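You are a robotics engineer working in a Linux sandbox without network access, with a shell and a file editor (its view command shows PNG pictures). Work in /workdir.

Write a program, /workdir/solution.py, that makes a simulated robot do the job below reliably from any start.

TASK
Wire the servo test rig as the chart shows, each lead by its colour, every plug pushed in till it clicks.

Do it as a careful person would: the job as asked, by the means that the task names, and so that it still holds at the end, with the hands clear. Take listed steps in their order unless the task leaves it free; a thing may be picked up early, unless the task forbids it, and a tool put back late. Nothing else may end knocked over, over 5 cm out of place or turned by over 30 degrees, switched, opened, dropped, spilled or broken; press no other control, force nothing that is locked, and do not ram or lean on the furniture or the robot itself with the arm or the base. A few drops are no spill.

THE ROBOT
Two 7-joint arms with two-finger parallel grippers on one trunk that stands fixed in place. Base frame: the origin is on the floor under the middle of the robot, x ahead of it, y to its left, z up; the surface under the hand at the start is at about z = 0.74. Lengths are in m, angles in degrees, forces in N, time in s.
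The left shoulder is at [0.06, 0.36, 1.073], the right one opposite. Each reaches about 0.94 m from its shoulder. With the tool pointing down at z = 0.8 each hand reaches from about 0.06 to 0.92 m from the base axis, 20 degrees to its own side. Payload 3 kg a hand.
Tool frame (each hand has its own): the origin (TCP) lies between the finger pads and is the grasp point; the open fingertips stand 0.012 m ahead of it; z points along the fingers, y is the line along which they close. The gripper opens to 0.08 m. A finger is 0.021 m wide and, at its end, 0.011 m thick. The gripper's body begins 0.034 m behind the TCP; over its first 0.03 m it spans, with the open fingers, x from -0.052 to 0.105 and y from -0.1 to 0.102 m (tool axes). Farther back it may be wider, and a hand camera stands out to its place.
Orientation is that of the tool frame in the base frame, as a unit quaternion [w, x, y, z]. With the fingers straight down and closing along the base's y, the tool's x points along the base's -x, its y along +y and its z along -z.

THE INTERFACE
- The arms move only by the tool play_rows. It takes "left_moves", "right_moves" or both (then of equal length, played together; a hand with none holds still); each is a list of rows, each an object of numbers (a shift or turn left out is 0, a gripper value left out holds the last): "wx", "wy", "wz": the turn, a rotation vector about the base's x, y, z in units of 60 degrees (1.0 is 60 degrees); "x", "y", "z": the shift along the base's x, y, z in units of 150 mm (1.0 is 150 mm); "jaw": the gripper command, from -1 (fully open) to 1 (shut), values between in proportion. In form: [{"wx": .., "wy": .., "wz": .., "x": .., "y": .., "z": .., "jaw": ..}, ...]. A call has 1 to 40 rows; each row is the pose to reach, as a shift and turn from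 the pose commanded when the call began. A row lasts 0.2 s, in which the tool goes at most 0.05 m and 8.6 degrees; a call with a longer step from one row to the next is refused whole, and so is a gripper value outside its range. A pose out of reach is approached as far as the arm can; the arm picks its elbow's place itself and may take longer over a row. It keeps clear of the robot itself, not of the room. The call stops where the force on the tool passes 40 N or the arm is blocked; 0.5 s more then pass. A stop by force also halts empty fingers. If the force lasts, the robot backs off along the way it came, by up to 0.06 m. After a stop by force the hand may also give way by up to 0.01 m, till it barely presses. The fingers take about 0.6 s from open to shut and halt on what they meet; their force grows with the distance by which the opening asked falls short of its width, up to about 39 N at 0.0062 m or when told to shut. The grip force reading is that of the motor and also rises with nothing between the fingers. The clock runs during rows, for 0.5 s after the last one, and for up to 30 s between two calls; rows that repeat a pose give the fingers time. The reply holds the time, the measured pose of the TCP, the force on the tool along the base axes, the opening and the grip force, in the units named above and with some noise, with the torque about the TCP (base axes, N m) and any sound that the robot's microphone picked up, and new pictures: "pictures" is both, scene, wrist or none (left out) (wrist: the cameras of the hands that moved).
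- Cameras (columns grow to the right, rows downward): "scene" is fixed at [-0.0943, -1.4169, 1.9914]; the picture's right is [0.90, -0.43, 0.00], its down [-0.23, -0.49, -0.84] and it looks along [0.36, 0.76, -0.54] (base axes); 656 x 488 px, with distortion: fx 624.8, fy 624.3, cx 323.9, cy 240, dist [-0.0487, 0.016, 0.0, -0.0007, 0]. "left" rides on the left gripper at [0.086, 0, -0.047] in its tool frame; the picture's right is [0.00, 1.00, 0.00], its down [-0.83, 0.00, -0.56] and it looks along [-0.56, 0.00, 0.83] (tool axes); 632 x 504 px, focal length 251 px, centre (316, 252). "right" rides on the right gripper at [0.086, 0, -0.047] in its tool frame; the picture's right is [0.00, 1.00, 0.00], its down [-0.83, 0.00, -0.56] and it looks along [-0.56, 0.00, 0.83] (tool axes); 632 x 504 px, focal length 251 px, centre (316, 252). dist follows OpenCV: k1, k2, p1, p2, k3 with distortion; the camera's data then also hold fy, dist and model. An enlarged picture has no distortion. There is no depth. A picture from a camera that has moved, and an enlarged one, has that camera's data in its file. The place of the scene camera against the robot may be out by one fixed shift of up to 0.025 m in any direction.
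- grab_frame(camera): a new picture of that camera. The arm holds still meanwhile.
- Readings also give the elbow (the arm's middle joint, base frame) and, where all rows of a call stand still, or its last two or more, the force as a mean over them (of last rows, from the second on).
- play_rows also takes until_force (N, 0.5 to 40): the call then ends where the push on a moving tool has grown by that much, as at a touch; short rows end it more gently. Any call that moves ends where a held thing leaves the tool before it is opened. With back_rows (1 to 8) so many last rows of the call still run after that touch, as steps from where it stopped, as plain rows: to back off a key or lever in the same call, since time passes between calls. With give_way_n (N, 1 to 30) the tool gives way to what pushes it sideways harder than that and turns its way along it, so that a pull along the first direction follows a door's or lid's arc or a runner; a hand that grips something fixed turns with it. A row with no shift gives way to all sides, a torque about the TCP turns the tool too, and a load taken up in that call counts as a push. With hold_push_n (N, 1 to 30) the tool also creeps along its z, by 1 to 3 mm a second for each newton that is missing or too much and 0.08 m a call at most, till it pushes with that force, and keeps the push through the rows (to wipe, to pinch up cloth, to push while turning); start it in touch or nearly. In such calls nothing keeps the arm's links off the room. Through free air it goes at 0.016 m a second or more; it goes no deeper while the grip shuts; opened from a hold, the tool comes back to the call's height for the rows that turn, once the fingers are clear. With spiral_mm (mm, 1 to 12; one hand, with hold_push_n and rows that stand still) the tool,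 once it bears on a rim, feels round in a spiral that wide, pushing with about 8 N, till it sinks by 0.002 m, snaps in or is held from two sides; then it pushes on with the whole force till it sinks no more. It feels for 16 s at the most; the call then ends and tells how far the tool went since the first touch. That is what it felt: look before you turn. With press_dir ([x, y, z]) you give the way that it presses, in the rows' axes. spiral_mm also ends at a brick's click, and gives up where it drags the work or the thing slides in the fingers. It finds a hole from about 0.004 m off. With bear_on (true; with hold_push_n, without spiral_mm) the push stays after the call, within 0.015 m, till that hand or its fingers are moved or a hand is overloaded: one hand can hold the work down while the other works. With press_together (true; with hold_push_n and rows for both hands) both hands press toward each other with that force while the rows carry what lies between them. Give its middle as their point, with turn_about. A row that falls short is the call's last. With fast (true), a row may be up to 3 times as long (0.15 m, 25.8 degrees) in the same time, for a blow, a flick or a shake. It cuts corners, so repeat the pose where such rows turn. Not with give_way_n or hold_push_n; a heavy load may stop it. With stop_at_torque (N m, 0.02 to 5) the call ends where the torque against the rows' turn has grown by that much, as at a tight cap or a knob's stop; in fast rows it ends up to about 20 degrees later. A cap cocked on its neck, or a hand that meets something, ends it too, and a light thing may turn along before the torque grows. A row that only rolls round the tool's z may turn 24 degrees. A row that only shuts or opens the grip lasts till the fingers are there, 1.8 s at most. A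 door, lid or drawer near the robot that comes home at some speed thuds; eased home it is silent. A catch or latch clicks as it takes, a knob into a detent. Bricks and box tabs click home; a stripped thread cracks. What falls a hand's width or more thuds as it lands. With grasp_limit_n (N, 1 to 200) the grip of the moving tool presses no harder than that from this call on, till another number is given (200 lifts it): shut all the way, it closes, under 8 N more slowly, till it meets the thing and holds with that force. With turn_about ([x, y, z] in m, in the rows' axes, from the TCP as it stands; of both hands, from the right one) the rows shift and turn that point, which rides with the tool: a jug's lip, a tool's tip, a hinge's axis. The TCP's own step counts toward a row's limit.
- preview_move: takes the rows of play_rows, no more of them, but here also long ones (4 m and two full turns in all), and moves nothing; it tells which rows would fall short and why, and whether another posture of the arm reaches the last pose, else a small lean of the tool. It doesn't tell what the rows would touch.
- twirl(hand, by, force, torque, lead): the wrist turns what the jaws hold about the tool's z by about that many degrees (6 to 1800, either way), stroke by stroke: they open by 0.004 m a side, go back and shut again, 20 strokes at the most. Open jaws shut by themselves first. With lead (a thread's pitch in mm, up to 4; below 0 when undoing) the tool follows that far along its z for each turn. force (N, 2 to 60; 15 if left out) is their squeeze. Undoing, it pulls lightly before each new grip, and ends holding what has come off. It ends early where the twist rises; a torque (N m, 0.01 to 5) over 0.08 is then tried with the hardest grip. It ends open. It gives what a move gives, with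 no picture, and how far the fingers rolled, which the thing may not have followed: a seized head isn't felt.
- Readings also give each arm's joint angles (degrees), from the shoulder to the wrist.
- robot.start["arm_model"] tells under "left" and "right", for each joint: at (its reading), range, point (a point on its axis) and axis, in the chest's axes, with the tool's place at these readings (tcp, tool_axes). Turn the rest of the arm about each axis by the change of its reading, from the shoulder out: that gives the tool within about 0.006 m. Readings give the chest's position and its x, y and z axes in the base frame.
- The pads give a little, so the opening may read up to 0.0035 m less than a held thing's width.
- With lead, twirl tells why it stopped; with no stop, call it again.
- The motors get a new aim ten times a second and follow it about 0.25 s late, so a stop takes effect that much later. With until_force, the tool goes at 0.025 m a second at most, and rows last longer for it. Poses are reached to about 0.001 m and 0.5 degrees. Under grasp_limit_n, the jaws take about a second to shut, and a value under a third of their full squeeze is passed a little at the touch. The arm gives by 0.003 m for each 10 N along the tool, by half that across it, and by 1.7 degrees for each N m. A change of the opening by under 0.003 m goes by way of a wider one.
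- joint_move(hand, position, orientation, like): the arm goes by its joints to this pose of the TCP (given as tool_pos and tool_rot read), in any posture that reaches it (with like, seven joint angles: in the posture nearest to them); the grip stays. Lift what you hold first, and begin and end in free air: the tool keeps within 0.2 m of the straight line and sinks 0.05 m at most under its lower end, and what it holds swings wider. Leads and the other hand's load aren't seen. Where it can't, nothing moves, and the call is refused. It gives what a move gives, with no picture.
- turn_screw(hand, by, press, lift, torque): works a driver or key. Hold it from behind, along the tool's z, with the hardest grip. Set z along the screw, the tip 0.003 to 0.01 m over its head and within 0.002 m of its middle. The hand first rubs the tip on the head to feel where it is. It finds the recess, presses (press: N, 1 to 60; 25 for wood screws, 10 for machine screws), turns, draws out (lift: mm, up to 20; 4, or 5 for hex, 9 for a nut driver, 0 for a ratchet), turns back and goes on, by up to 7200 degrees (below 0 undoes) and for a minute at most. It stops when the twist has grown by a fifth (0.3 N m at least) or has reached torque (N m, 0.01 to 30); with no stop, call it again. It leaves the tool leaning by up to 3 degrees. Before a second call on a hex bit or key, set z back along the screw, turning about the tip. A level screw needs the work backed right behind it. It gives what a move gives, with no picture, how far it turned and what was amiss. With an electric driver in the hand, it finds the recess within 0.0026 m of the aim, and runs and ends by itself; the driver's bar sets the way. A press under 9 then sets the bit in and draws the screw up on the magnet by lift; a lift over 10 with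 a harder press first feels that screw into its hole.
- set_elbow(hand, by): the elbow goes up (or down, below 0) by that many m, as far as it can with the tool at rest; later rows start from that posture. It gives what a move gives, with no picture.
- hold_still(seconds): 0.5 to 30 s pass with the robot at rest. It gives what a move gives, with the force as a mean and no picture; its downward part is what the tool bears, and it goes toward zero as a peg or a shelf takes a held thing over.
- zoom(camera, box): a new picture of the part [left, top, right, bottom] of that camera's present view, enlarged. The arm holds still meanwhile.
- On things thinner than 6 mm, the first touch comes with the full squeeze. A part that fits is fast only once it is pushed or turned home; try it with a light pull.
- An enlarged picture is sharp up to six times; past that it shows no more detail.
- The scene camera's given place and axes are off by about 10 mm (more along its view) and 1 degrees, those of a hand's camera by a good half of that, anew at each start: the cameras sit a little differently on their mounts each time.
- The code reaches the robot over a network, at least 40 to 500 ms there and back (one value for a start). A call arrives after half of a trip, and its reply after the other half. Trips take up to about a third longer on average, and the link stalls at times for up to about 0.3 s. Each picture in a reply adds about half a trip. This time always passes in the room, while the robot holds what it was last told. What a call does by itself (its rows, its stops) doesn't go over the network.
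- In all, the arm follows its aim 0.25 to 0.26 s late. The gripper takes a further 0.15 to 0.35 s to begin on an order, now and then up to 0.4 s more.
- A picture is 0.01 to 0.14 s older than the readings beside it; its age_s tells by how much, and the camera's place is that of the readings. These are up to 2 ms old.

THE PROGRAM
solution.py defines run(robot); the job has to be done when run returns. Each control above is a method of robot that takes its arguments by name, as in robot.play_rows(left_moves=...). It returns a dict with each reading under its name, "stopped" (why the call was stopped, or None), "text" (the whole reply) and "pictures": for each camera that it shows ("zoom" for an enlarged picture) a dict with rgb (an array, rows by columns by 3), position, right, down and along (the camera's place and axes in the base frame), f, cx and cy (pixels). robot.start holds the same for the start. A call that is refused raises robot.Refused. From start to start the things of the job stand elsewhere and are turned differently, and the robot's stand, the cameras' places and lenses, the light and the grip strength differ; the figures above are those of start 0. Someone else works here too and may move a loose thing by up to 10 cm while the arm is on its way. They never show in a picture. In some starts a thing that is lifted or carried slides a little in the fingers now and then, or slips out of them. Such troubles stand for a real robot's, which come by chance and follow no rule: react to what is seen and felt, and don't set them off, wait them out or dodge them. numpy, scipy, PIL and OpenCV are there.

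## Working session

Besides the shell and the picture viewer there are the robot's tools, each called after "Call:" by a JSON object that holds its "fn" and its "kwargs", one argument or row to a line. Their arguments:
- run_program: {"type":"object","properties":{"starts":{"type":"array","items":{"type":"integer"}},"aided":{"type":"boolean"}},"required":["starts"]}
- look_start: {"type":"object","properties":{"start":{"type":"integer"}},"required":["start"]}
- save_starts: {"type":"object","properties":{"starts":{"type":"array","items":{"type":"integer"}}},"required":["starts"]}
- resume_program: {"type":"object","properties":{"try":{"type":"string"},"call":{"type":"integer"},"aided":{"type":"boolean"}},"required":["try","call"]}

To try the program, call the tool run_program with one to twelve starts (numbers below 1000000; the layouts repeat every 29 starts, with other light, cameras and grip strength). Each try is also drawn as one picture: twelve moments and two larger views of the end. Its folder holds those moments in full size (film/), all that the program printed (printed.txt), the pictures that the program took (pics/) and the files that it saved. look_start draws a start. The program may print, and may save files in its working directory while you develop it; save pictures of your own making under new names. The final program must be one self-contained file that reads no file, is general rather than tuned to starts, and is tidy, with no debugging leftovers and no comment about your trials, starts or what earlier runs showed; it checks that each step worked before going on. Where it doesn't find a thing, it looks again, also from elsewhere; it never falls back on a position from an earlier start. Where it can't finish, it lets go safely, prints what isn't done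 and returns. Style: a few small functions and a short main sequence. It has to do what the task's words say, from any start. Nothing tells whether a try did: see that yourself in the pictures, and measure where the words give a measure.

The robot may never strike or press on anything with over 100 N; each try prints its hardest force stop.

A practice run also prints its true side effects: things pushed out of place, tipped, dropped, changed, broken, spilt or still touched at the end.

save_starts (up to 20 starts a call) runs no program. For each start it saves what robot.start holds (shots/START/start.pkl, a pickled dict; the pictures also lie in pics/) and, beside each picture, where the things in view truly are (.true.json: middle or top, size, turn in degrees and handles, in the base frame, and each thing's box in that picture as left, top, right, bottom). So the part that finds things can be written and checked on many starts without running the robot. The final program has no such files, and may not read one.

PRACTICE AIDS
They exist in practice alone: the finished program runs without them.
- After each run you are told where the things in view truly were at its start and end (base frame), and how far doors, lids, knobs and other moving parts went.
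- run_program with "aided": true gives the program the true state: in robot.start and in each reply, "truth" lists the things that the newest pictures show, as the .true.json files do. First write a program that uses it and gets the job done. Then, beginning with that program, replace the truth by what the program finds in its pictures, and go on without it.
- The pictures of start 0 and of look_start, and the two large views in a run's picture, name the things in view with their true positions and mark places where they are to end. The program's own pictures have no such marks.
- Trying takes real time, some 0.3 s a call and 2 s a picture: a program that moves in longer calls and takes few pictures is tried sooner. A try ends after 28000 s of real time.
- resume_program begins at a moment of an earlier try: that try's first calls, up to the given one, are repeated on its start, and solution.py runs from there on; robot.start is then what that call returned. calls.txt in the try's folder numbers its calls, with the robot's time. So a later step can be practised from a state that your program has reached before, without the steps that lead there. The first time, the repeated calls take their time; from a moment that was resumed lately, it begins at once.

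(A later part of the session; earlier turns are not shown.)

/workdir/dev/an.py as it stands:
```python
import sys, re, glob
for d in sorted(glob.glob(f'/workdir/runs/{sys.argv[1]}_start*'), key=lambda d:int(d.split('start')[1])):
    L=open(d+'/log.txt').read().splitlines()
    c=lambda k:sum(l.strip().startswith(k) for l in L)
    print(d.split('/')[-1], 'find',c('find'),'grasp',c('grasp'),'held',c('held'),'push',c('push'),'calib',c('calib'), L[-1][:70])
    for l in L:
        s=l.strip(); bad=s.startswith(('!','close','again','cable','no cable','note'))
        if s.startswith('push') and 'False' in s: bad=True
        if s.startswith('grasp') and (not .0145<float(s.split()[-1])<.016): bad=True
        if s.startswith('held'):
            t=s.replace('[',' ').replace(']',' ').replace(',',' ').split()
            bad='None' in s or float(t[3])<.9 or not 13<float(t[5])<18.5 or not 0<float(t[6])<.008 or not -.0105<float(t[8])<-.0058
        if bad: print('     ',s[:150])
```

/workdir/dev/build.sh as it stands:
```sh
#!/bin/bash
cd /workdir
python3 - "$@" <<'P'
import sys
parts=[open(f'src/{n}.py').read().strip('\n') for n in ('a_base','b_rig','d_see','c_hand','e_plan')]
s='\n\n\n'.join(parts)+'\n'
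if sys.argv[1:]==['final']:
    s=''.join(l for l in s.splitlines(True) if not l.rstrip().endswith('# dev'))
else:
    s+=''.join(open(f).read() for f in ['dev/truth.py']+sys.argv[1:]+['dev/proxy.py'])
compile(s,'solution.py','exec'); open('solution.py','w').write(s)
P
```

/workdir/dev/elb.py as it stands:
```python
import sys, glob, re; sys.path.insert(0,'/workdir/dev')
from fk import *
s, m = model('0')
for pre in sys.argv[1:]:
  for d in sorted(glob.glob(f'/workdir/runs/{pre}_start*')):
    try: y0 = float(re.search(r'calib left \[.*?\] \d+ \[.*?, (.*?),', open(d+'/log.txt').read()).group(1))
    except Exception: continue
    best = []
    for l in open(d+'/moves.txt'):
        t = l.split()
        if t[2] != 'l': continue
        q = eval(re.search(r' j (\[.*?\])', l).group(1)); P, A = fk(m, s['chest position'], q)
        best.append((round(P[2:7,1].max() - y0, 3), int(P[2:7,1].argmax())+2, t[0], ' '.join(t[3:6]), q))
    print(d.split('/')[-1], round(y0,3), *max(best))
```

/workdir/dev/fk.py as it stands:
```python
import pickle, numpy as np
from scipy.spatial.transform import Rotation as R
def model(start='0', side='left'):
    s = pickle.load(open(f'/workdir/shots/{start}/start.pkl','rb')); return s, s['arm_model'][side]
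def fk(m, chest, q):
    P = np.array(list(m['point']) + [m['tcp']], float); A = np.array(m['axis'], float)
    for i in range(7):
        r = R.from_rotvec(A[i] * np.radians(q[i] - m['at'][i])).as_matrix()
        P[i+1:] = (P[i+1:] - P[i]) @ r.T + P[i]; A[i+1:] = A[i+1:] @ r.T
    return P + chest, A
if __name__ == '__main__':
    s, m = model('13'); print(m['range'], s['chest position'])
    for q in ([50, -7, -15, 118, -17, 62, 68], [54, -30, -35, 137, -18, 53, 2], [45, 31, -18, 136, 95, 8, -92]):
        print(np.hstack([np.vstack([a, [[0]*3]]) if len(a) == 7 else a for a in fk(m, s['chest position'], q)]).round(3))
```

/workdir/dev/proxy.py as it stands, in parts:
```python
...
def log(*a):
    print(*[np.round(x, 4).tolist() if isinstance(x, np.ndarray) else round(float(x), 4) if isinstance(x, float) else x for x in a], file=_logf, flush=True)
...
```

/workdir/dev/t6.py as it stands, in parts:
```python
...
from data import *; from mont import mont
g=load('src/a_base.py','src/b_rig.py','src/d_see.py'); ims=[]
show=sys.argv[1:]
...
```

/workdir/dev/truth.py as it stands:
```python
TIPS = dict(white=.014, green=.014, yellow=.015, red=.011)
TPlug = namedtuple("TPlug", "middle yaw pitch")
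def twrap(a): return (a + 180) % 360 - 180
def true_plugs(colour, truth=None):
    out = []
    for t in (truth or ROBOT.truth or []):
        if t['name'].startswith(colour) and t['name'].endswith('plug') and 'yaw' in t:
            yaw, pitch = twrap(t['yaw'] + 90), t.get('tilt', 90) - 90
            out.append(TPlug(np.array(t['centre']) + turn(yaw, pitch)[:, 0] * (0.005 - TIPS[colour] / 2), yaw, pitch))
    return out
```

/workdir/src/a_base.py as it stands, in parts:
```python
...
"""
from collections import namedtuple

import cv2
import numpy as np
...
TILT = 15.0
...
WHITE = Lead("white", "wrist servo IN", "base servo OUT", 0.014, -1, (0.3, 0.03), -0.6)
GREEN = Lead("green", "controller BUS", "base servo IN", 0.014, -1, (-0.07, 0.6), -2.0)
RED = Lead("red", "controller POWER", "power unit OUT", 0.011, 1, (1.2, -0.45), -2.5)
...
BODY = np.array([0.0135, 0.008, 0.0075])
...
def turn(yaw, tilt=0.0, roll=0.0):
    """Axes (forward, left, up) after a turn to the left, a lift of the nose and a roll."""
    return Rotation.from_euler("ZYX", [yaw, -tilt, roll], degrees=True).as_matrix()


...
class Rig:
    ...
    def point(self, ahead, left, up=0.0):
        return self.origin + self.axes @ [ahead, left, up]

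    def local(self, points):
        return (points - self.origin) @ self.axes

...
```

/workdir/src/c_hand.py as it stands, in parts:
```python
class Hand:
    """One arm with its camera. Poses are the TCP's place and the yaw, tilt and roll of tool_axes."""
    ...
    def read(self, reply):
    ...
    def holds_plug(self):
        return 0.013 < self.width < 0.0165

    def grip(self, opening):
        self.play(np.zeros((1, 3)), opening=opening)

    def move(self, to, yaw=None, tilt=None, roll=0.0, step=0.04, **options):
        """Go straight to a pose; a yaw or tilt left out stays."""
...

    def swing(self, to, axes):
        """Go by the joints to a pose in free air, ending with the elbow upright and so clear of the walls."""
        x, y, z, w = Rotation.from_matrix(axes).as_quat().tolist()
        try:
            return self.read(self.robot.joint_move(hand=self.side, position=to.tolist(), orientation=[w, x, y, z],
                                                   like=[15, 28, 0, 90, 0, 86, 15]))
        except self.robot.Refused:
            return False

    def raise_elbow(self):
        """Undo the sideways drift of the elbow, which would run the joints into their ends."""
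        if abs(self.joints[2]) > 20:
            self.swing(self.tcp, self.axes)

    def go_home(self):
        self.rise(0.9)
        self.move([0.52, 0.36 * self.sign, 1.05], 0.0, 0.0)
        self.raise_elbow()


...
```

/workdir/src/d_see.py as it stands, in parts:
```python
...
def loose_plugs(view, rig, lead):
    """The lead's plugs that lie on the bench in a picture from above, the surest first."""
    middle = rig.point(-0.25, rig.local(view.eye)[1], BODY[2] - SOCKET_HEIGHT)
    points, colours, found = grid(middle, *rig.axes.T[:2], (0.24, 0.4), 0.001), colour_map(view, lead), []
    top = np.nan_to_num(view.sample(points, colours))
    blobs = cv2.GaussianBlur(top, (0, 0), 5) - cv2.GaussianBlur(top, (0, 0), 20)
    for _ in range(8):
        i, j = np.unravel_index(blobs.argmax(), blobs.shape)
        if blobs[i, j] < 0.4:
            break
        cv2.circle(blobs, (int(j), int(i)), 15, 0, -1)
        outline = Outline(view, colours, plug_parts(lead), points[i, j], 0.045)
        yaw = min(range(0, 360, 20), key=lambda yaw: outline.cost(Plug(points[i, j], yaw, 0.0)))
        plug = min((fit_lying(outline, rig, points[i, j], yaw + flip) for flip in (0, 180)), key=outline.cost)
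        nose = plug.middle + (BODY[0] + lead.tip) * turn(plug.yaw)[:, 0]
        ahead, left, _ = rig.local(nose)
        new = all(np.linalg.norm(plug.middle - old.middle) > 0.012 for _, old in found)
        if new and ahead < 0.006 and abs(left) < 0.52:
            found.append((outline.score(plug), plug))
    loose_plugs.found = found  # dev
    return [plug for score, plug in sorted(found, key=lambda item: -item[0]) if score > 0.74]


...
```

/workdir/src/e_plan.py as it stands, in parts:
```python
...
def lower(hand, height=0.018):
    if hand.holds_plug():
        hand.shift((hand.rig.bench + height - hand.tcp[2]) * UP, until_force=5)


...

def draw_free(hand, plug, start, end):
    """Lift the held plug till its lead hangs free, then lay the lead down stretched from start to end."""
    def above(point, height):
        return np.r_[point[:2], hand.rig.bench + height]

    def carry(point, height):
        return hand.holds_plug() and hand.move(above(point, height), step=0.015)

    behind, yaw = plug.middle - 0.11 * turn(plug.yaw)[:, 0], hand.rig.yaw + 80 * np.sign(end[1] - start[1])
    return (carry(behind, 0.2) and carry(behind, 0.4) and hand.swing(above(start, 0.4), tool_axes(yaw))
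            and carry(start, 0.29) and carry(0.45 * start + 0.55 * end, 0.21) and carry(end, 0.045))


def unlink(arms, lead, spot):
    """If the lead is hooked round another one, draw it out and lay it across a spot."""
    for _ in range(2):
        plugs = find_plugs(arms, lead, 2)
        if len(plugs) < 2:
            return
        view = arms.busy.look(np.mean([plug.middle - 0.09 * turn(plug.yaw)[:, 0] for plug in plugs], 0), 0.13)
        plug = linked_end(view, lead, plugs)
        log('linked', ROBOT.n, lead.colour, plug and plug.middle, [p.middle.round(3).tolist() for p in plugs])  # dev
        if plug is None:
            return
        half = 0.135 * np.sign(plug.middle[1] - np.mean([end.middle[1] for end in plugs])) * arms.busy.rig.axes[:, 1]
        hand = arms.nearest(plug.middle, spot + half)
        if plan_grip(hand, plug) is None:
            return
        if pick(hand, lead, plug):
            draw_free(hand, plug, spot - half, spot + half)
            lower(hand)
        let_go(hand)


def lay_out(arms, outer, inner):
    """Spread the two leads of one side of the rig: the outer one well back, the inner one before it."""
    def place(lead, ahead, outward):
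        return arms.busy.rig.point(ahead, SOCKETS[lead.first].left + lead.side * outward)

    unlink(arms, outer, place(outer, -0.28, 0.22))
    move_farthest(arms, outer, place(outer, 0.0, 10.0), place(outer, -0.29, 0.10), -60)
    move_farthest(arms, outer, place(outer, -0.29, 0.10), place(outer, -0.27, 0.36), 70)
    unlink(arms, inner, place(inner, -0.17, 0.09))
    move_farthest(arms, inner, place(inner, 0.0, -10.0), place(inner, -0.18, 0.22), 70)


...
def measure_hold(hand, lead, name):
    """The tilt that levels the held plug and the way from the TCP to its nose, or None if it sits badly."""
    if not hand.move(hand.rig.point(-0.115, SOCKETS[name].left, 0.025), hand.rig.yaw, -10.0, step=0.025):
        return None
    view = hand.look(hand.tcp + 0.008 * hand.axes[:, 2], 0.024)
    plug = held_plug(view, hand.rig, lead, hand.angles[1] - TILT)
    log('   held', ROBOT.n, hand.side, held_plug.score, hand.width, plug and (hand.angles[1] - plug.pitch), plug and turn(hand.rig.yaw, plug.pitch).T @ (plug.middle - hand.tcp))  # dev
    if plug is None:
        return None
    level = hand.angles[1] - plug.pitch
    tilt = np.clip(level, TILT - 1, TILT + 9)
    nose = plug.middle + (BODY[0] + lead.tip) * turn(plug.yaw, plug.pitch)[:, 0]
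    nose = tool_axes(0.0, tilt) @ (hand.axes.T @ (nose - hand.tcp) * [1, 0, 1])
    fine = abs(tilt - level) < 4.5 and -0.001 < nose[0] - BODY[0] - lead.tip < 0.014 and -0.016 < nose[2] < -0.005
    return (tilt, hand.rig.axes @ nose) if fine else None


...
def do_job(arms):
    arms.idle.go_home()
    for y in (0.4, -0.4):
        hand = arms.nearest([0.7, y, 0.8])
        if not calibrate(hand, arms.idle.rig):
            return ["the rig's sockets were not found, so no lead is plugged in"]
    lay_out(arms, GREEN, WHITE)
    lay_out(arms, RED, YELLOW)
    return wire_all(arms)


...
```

View /workdir/pics/m.png

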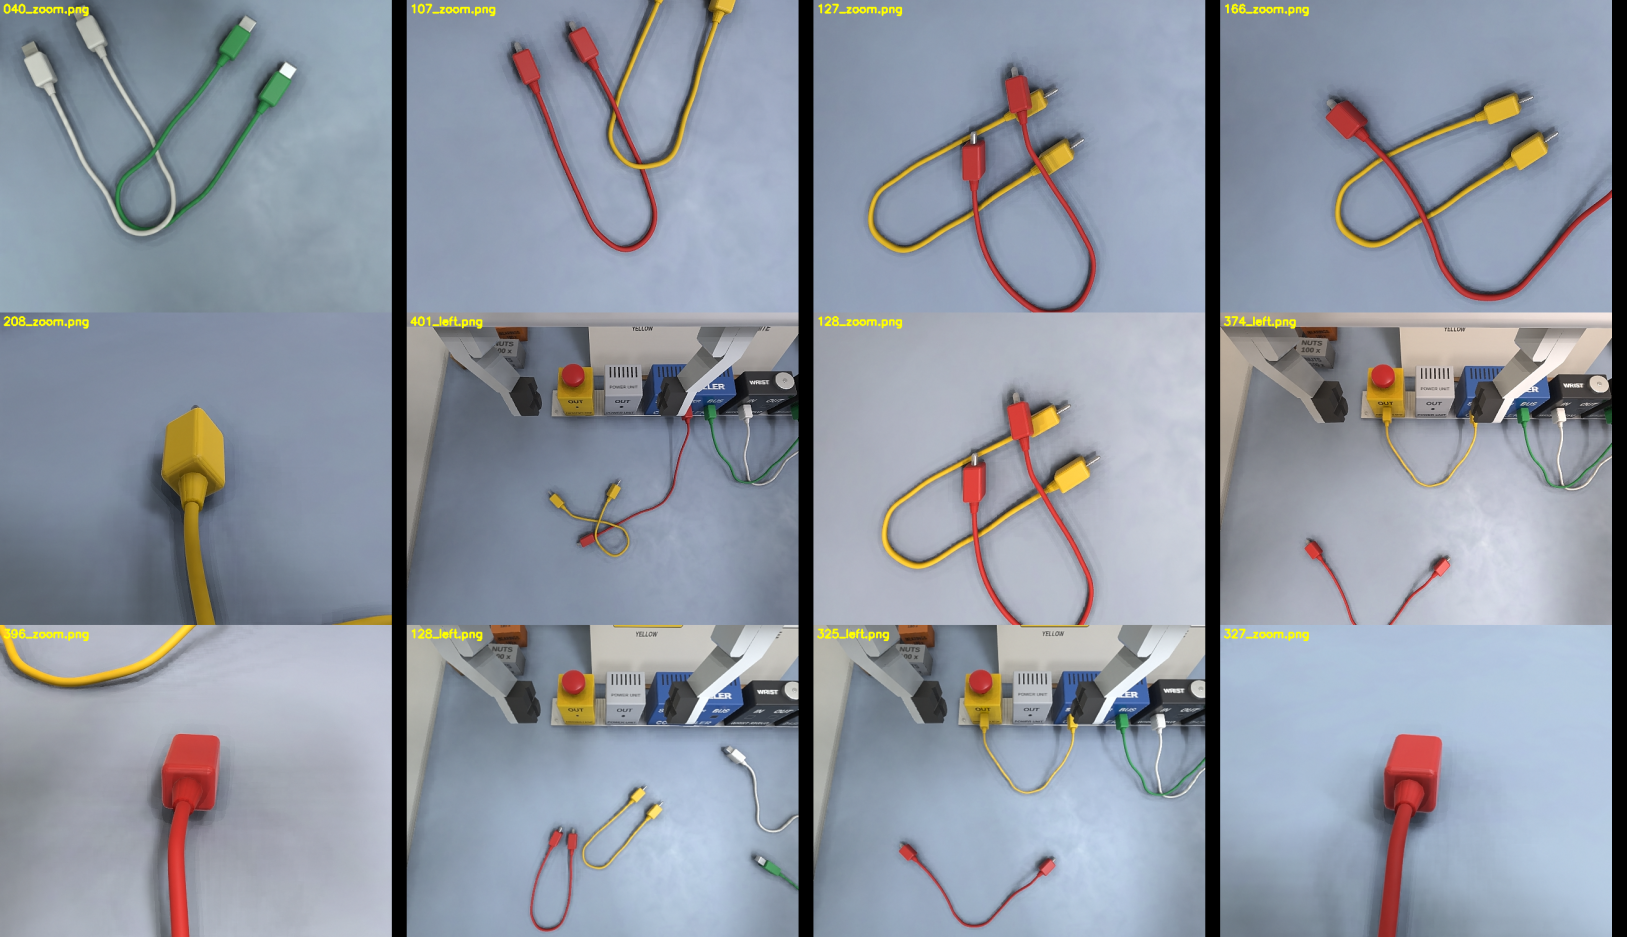

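```bash
cd /workdir; python3 - <<'E'
def sub(path, old, new):
    s = open(path).read(); assert s.count(old) == 1, (path, old, s.count(old)); open(path, 'w').write(s.replace(old, new))
c, e, a, d = 'src/c_hand.py', 'src/e_plan.py', 'src/a_base.py', 'src/d_see.py'
sub(a, "from collections import namedtuple\n", "from collections import namedtuple\nfrom contextlib import suppress\n")
s = open(c).read(); i, j = s.index('    def swing'), s.index('    def go_home')
o = open('dev/src_018/c_hand.py').read()
open(c, 'w').write(s[:i] + o[o.index('    def raise_elbow'):o.index('    def go_home')] + s[j:])
s = open(e).read(); i, j = s.index('def draw_free'), s.index('def unlink')
open(e, 'w').write(s[:i] + '''def draw_free(hand, plug, start, end):
    """Lift the held plug till its lead hangs free, then lay the lead down stretched from start to end."""
    behind, across = plug.middle - 0.11 * turn(plug.yaw)[:, 0], hand.rig.yaw + 80 * np.sign(end[1] - start[1])
    for place, height, yaw in ((behind, 0.2, None), (behind, 0.4, None), (start, 0.4, across), (start, 0.29, across),
                               (0.45 * start + 0.55 * end, 0.21, across), (end, 0.045, across)):
        if not (hand.holds_plug() and hand.move([*place[:2], hand.rig.bench + height], yaw, TILT, step=0.015)):
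            break
    lower(hand)


''' + s[j:])
sub(e, '''            draw_free(hand, plug, spot - half, spot + half)
            lower(hand)
''', '''            draw_free(hand, plug, spot - half, spot + half)
''')
sub(e, '''    unlink(arms, outer, place(outer, -0.28, 0.22))
''', '')
sub(e, '''    unlink(arms, inner, place(inner, -0.17, 0.09))
''', '')
sub(e, '''    lay_out(arms, GREEN, WHITE)
''', '''    unlink(arms, GREEN, arms.busy.rig.point(-0.28, -0.268))
    lay_out(arms, GREEN, WHITE)
''')
sub(e, "TILT - 1, TILT + 9)", "TILT - 1, TILT + 12)")
sub(d, '''        nose = plug.middle + (BODY[0] + lead.tip) * turn(plug.yaw)[:, 0]
        ahead, left, _ = rig.local(nose)
''', '''        ends = rig.local(plug.middle + np.outer([BODY[0] + lead.tip, -BODY[0] - 0.01], turn(plug.yaw)[:, 0]))
''')
sub(d, "if new and ahead < 0.006 and abs(left) < 0.52:", "if new and ends[:, 0].max() < 0.006 and abs(ends[0, 1]) < 0.52:")
E
dev/build.sh; cat > dev/end.py <<'E'
E
echo built
```

```text
built
```

Call:
{"fn": "run_program", "kwargs": {
  "starts": [13,42,71,100,129,158],
  "aided": true
}}

```text
start 13: the program ran to its end; ended at 579 s after 304 calls; force stops 0; side effects: none; picture: runs/020_start13/film.png
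truly, at the start (base frame, m): yellow stop lead middle [0.595, 0.069, 0.744]; yellow stop plug middle [0.698, 0.055, 0.747], turned -114.0 degrees; yellow stop plug middle [0.68, 0.006, 0.747], turned -112.0 degrees; red power lead middle [0.535, 0.118, 0.744]; red power plug middle [0.616, 0.182, 0.747], turned -67.0 degrees; red power plug middle [0.636, 0.133, 0.748], turned -64.0 degrees; green bus lead middle [0.483, -0.139, 0.743]; green bus plug middle [0.587, -0.128, 0.747], turned -99.0 degrees; green bus plug middle [0.579, -0.18, 0.747], turned -99.0 degrees; white bus lead middle [0.612, -0.11, 0.743]; white bus plug middle [0.699, -0.091, 0.747], turned -71.0 degrees; white bus plug middle [0.717, -0.14, 0.747], turned -71.0 degrees; green trial ball middle [0.715, -0.445, 0.758], turned 90.0 degrees; red trial ball middle [0.715, -0.495, 0.758], turned 90.0 degrees; white jaw middle [0.628, -0.537, 0.748], turned 120.0 degrees; yellow trial ball middle [0.715, -0.545, 0.758], turned 90.0 degrees
truly, at the end (base frame, m): yellow stop lead middle [0.664, 0.148, 0.762]; yellow stop plug middle [0.753, 0.235, 0.782], turned -90.0 degrees; yellow stop plug middle [0.753, 0.063, 0.782], turned -90.0 degrees; red power lead middle [0.658, 0.076, 0.762]; red power plug middle [0.751, 0.145, 0.782], turned -89.0 degrees; red power plug middle [0.751, 0.015, 0.782], turned -90.0 degrees; green bus lead middle [0.664, -0.122, 0.765]; green bus plug middle [0.753, -0.033, 0.782], turned -90.0 degrees; green bus plug middle [0.753, -0.213, 0.782], turned -90.0 degrees; white bus lead middle [0.665, -0.165, 0.764]; white bus plug middle [0.752, -0.103, 0.782], turned -90.0 degrees; white bus plug middle [0.752, -0.257, 0.782], turned -90.0 degrees; orange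 jaw middle [0.567, -0.536, 0.748], turned 120.0 degrees; green trial ball middle [0.715, -0.445, 0.758], turned 90.0 degrees; white jaw middle [0.628, -0.537, 0.748], turned 120.0 degrees; red trial ball middle [0.715, -0.495, 0.758], turned 90.0 degrees

start 42: the program ran to its end; ended at 461 s after 307 calls; force stops 0; side effects: none; picture: runs/020_start42/film.png
truly, at the start (base frame, m): yellow stop lead middle [0.595, 0.069, 0.744]; yellow stop plug middle [0.698, 0.055, 0.747], turned -114.0 degrees; yellow stop plug middle [0.68, 0.006, 0.747], turned -112.0 degrees; red power lead middle [0.535, 0.118, 0.744]; red power plug middle [0.617, 0.182, 0.747], turned -67.0 degrees; red power plug middle [0.636, 0.133, 0.748], turned -64.0 degrees; green bus lead middle [0.483, -0.139, 0.743]; green bus plug middle [0.587, -0.129, 0.747], turned -99.0 degrees; green bus plug middle [0.579, -0.18, 0.747], turned -99.0 degrees; white bus lead middle [0.612, -0.11, 0.743]; white bus plug middle [0.699, -0.091, 0.747], turned -71.0 degrees; white bus plug middle [0.716, -0.14, 0.747], turned -71.0 degrees; green trial ball middle [0.715, -0.445, 0.758], turned 90.0 degrees
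truly, at the end (base frame, m): yellow stop lead middle [0.663, 0.148, 0.762]; yellow stop plug middle [0.753, 0.235, 0.782], turned -90.0 degrees; yellow stop plug middle [0.753, 0.063, 0.782], turned -91.0 degrees; red power lead middle [0.658, 0.078, 0.762]; red power plug middle [0.751, 0.145, 0.782], turned -90.0 degrees; red power plug middle [0.751, 0.015, 0.782], turned -90.0 degrees; green bus lead middle [0.664, -0.123, 0.765]; green bus plug middle [0.753, -0.033, 0.782], turned -90.0 degrees; green bus plug middle [0.753, -0.213, 0.782], turned -90.0 degrees; white bus lead middle [0.665, -0.165, 0.764]; white bus plug middle [0.752, -0.103, 0.782], turned -90.0 degrees; white bus plug middle [0.752, -0.257, 0.782], turned -90.0 degrees; orange jaw middle [0.566, -0.536, 0.748], turned 120.0 degrees; green trial ball middle [0.715, -0.445, 0.758], turned 90.0 degrees; white jaw middle [0.628, -0.537, 0.748], turned 120.0 degrees; red trial ball middle [0.715, -0.495, 0.758], turned 90.0 degrees

start 71: the program ran to its end; ended at 550 s after 312 calls; force stops 0; side effects: none; picture: runs/020_start71/film.png
truly, at the start (base frame, m): yellow stop lead middle [0.595, 0.069, 0.744]; yellow stop plug middle [0.698, 0.055, 0.747], turned -114.0 degrees; yellow stop plug middle [0.68, 0.006, 0.747], turned -112.0 degrees; red power lead middle [0.535, 0.118, 0.744]; red power plug middle [0.617, 0.182, 0.747], turned -67.0 degrees; red power plug middle [0.636, 0.133, 0.748], turned -64.0 degrees; green bus lead middle [0.483, -0.139, 0.743]; green bus plug middle [0.587, -0.129, 0.747], turned -99.0 degrees; green bus plug middle [0.579, -0.18, 0.747], turned -99.0 degrees; white bus lead middle [0.612, -0.11, 0.743]; white bus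 plug middle [0.699, -0.091, 0.747], turned -71.0 degrees; white bus plug middle [0.716, -0.14, 0.747], turned -71.0 degrees; green trial ball middle [0.715, -0.445, 0.758], turned 90.0 degrees; red trial ball middle [0.715, -0.495, 0.758], turned 90.0 degrees
truly, at the end (base frame, m): yellow stop lead middle [0.664, 0.147, 0.762]; yellow stop plug middle [0.753, 0.235, 0.782], turned -90.0 degrees; yellow stop plug middle [0.753, 0.063, 0.782], turned -90.0 degrees; red power lead middle [0.658, 0.078, 0.762]; red power plug middle [0.751, 0.145, 0.782], turned -90.0 degrees; red power plug middle [0.751, 0.015, 0.782], turned -90.0 degrees; green bus lead middle [0.664, -0.122, 0.765]; green bus plug middle [0.753, -0.033, 0.782], turned -90.0 degrees; green bus plug middle [0.753, -0.213, 0.782], turned -90.0 degrees; white bus lead middle [0.664, -0.165, 0.764]; white bus plug middle [0.752, -0.103, 0.782], turned -89.0 degrees; white bus plug middle [0.752, -0.257, 0.782], turned -90.0 degrees; orange jaw middle [0.566, -0.536, 0.748], turned 120.0 degrees; green trial ball middle [0.715, -0.445, 0.758], turned 90.0 degrees; white jaw middle [0.628, -0.537, 0.748], turned 120.0 degrees; red trial ball middle [0.715, -0.495, 0.758], turned 90.0 degrees

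start 100: the program ran to its end; ended at 507 s after 321 calls; force stops 0; side effects: none; picture: runs/020_start100/film.png
truly, at the start (base frame, m): yellow stop lead middle [0.595, 0.069, 0.744]; yellow stop plug middle [0.698, 0.055, 0.747], turned -114.0 degrees; yellow stop plug middle [0.68, 0.006, 0.747], turned -112.0 degrees; red power lead middle [0.535, 0.118, 0.744]; red power plug middle [0.617, 0.182, 0.747], turned -67.0 degrees; red power plug middle [0.636, 0.133, 0.748], turned -64.0 degrees; green bus lead middle [0.483, -0.139, 0.743]; green bus plug middle [0.587, -0.129, 0.747], turned -99.0 degrees; green bus plug middle [0.579, -0.18, 0.747], turned -99.0 degrees; white bus lead middle [0.612, -0.11, 0.743]; white bus plug middle [0.699, -0.091, 0.747], turned -71.0 degrees; white bus plug middle [0.716, -0.14, 0.747], turned -71.0 degrees; green trial ball middle [0.715, -0.445, 0.758], turned 90.0 degrees; red trial ball middle [0.715, -0.495, 0.758], turned 90.0 degrees; orange jaw middle [0.566, -0.536, 0.748], turned 120.0 degrees; white jaw middle [0.628, -0.537, 0.748], turned 120.0 degrees
truly, at the end (base frame, m): yellow stop lead middle [0.664, 0.148, 0.762]; yellow stop plug middle [0.753, 0.235, 0.782], turned -90.0 degrees; yellow stop plug middle [0.753, 0.063, 0.782], turned -90.0 degrees; red power lead middle [0.658, 0.078, 0.762]; red power plug middle [0.751, 0.145, 0.782], turned -90.0 degrees; red power plug middle [0.751, 0.015, 0.782], turned -90.0 degrees; green bus lead middle [0.663, -0.123, 0.764]; green bus plug middle [0.752, -0.033, 0.782], turned -90.0 degrees; green bus plug middle [0.752, -0.213, 0.782], turned -90.0 degrees; white bus lead middle [0.665, -0.165, 0.764]; white bus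 plug middle [0.752, -0.103, 0.782], turned -90.0 degrees; white bus plug middle [0.753, -0.257, 0.782], turned -90.0 degrees; orange jaw middle [0.566, -0.536, 0.748], turned 120.0 degrees; green trial ball middle [0.715, -0.445, 0.758], turned 90.0 degrees; white jaw middle [0.628, -0.537, 0.748], turned 120.0 degrees; red trial ball middle [0.715, -0.495, 0.758], turned 90.0 degrees

start 129: the program ran to its end; ended at 465 s after 305 calls; force stops 0; side effects: none; picture: runs/020_start129/film.png
truly, at the start (base frame, m): yellow stop lead middle [0.595, 0.069, 0.744]; yellow stop plug middle [0.698, 0.055, 0.747], turned -114.0 degrees; yellow stop plug middle [0.68, 0.006, 0.747], turned -112.0 degrees; red power lead middle [0.535, 0.118, 0.744]; red power plug middle [0.616, 0.182, 0.747], turned -67.0 degrees; red power plug middle [0.636, 0.133, 0.748], turned -64.0 degrees; green bus lead middle [0.483, -0.139, 0.743]; green bus plug middle [0.587, -0.128, 0.747], turned -99.0 degrees; green bus plug middle [0.579, -0.18, 0.747], turned -99.0 degrees; white bus lead middle [0.612, -0.11, 0.743]; white bus plug middle [0.699, -0.091, 0.747], turned -71.0 degrees; white bus plug middle [0.717, -0.14, 0.747], turned -71.0 degrees; green trial ball middle [0.715, -0.445, 0.758], turned 90.0 degrees; red trial ball middle [0.715, -0.495, 0.758], turned 90.0 degrees; orange jaw middle [0.567, -0.536, 0.748], turned 120.0 degrees; white jaw middle [0.628, -0.537, 0.748], turned 120.0 degrees
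truly, at the end (base frame, m): yellow stop lead middle [0.664, 0.148, 0.762]; yellow stop plug middle [0.753, 0.235, 0.782], turned -90.0 degrees; yellow stop plug middle [0.753, 0.063, 0.782], turned -90.0 degrees; red power lead middle [0.658, 0.078, 0.762]; red power plug middle [0.751, 0.145, 0.782], turned -90.0 degrees; red power plug middle [0.751, 0.015, 0.782], turned -90.0 degrees; green bus lead middle [0.663, -0.122, 0.765]; green bus plug middle [0.753, -0.033, 0.782], turned -90.0 degrees; green bus plug middle [0.753, -0.213, 0.782], turned -90.0 degrees; white bus lead middle [0.665, -0.165, 0.764]; white bus plug middle [0.752, -0.103, 0.782], turned -90.0 degrees; white bus plug middle [0.753, -0.257, 0.782], turned -90.0 degrees; orange jaw middle [0.567, -0.536, 0.748], turned 120.0 degrees; green trial ball middle [0.715, -0.445, 0.758], turned 90.0 degrees; white jaw middle [0.628, -0.537, 0.748], turned 120.0 degrees; red trial ball middle [0.715, -0.495, 0.758], turned 90.0 degrees

start 158: the program ran to its end; ended at 519 s after 304 calls; force stops 0; side effects: none; picture: runs/020_start158/film.png
truly, at the start (base frame, m): yellow stop lead middle [0.595, 0.069, 0.744]; yellow stop plug middle [0.698, 0.055, 0.747], turned -114.0 degrees; yellow stop plug middle [0.68, 0.006, 0.747], turned -112.0 degrees; red power lead middle [0.535, 0.118, 0.744]; red power plug middle [0.617, 0.182, 0.747], turned -67.0 degrees; red power plug middle [0.636, 0.133, 0.748], turned -64.0 degrees; green bus lead middle [0.483, -0.139, 0.743]; green bus plug middle [0.587, -0.129, 0.747], turned -99.0 degrees; green bus plug middle [0.579, -0.18, 0.747], turned -99.0 degrees; white bus lead middle [0.612, -0.11, 0.743]; white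 bus plug middle [0.699, -0.091, 0.747], turned -71.0 degrees; white bus plug middle [0.716, -0.14, 0.747], turned -71.0 degrees; green trial ball middle [0.715, -0.445, 0.758], turned 90.0 degrees; red trial ball middle [0.715, -0.495, 0.758], turned 90.0 degrees; orange jaw middle [0.566, -0.536, 0.748], turned 120.0 degrees; white jaw middle [0.628, -0.537, 0.748], turned 120.0 degrees
truly, at the end (base frame, m): yellow stop lead middle [0.664, 0.148, 0.762]; yellow stop plug middle [0.753, 0.235, 0.782], turned -90.0 degrees; yellow stop plug middle [0.753, 0.063, 0.782], turned -90.0 degrees; red power lead middle [0.658, 0.077, 0.762]; red power plug middle [0.751, 0.145, 0.782], turned -90.0 degrees; red power plug middle [0.751, 0.015, 0.782], turned -90.0 degrees; green bus lead middle [0.663, -0.122, 0.765]; green bus plug middle [0.753, -0.033, 0.782], turned -90.0 degrees; green bus plug middle [0.753, -0.213, 0.782], turned -90.0 degrees; white bus lead middle [0.665, -0.165, 0.764]; white bus plug middle [0.752, -0.103, 0.782], turned -90.0 degrees; white bus plug middle [0.752, -0.257, 0.782], turned -90.0 degrees; orange jaw middle [0.566, -0.536, 0.748], turned 120.0 degrees; green trial ball middle [0.715, -0.445, 0.758], turned 90.0 degrees; white jaw middle [0.628, -0.537, 0.748], turned 120.0 degrees; red trial ball middle [0.715, -0.495, 0.758], turned 90.0 degrees
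```

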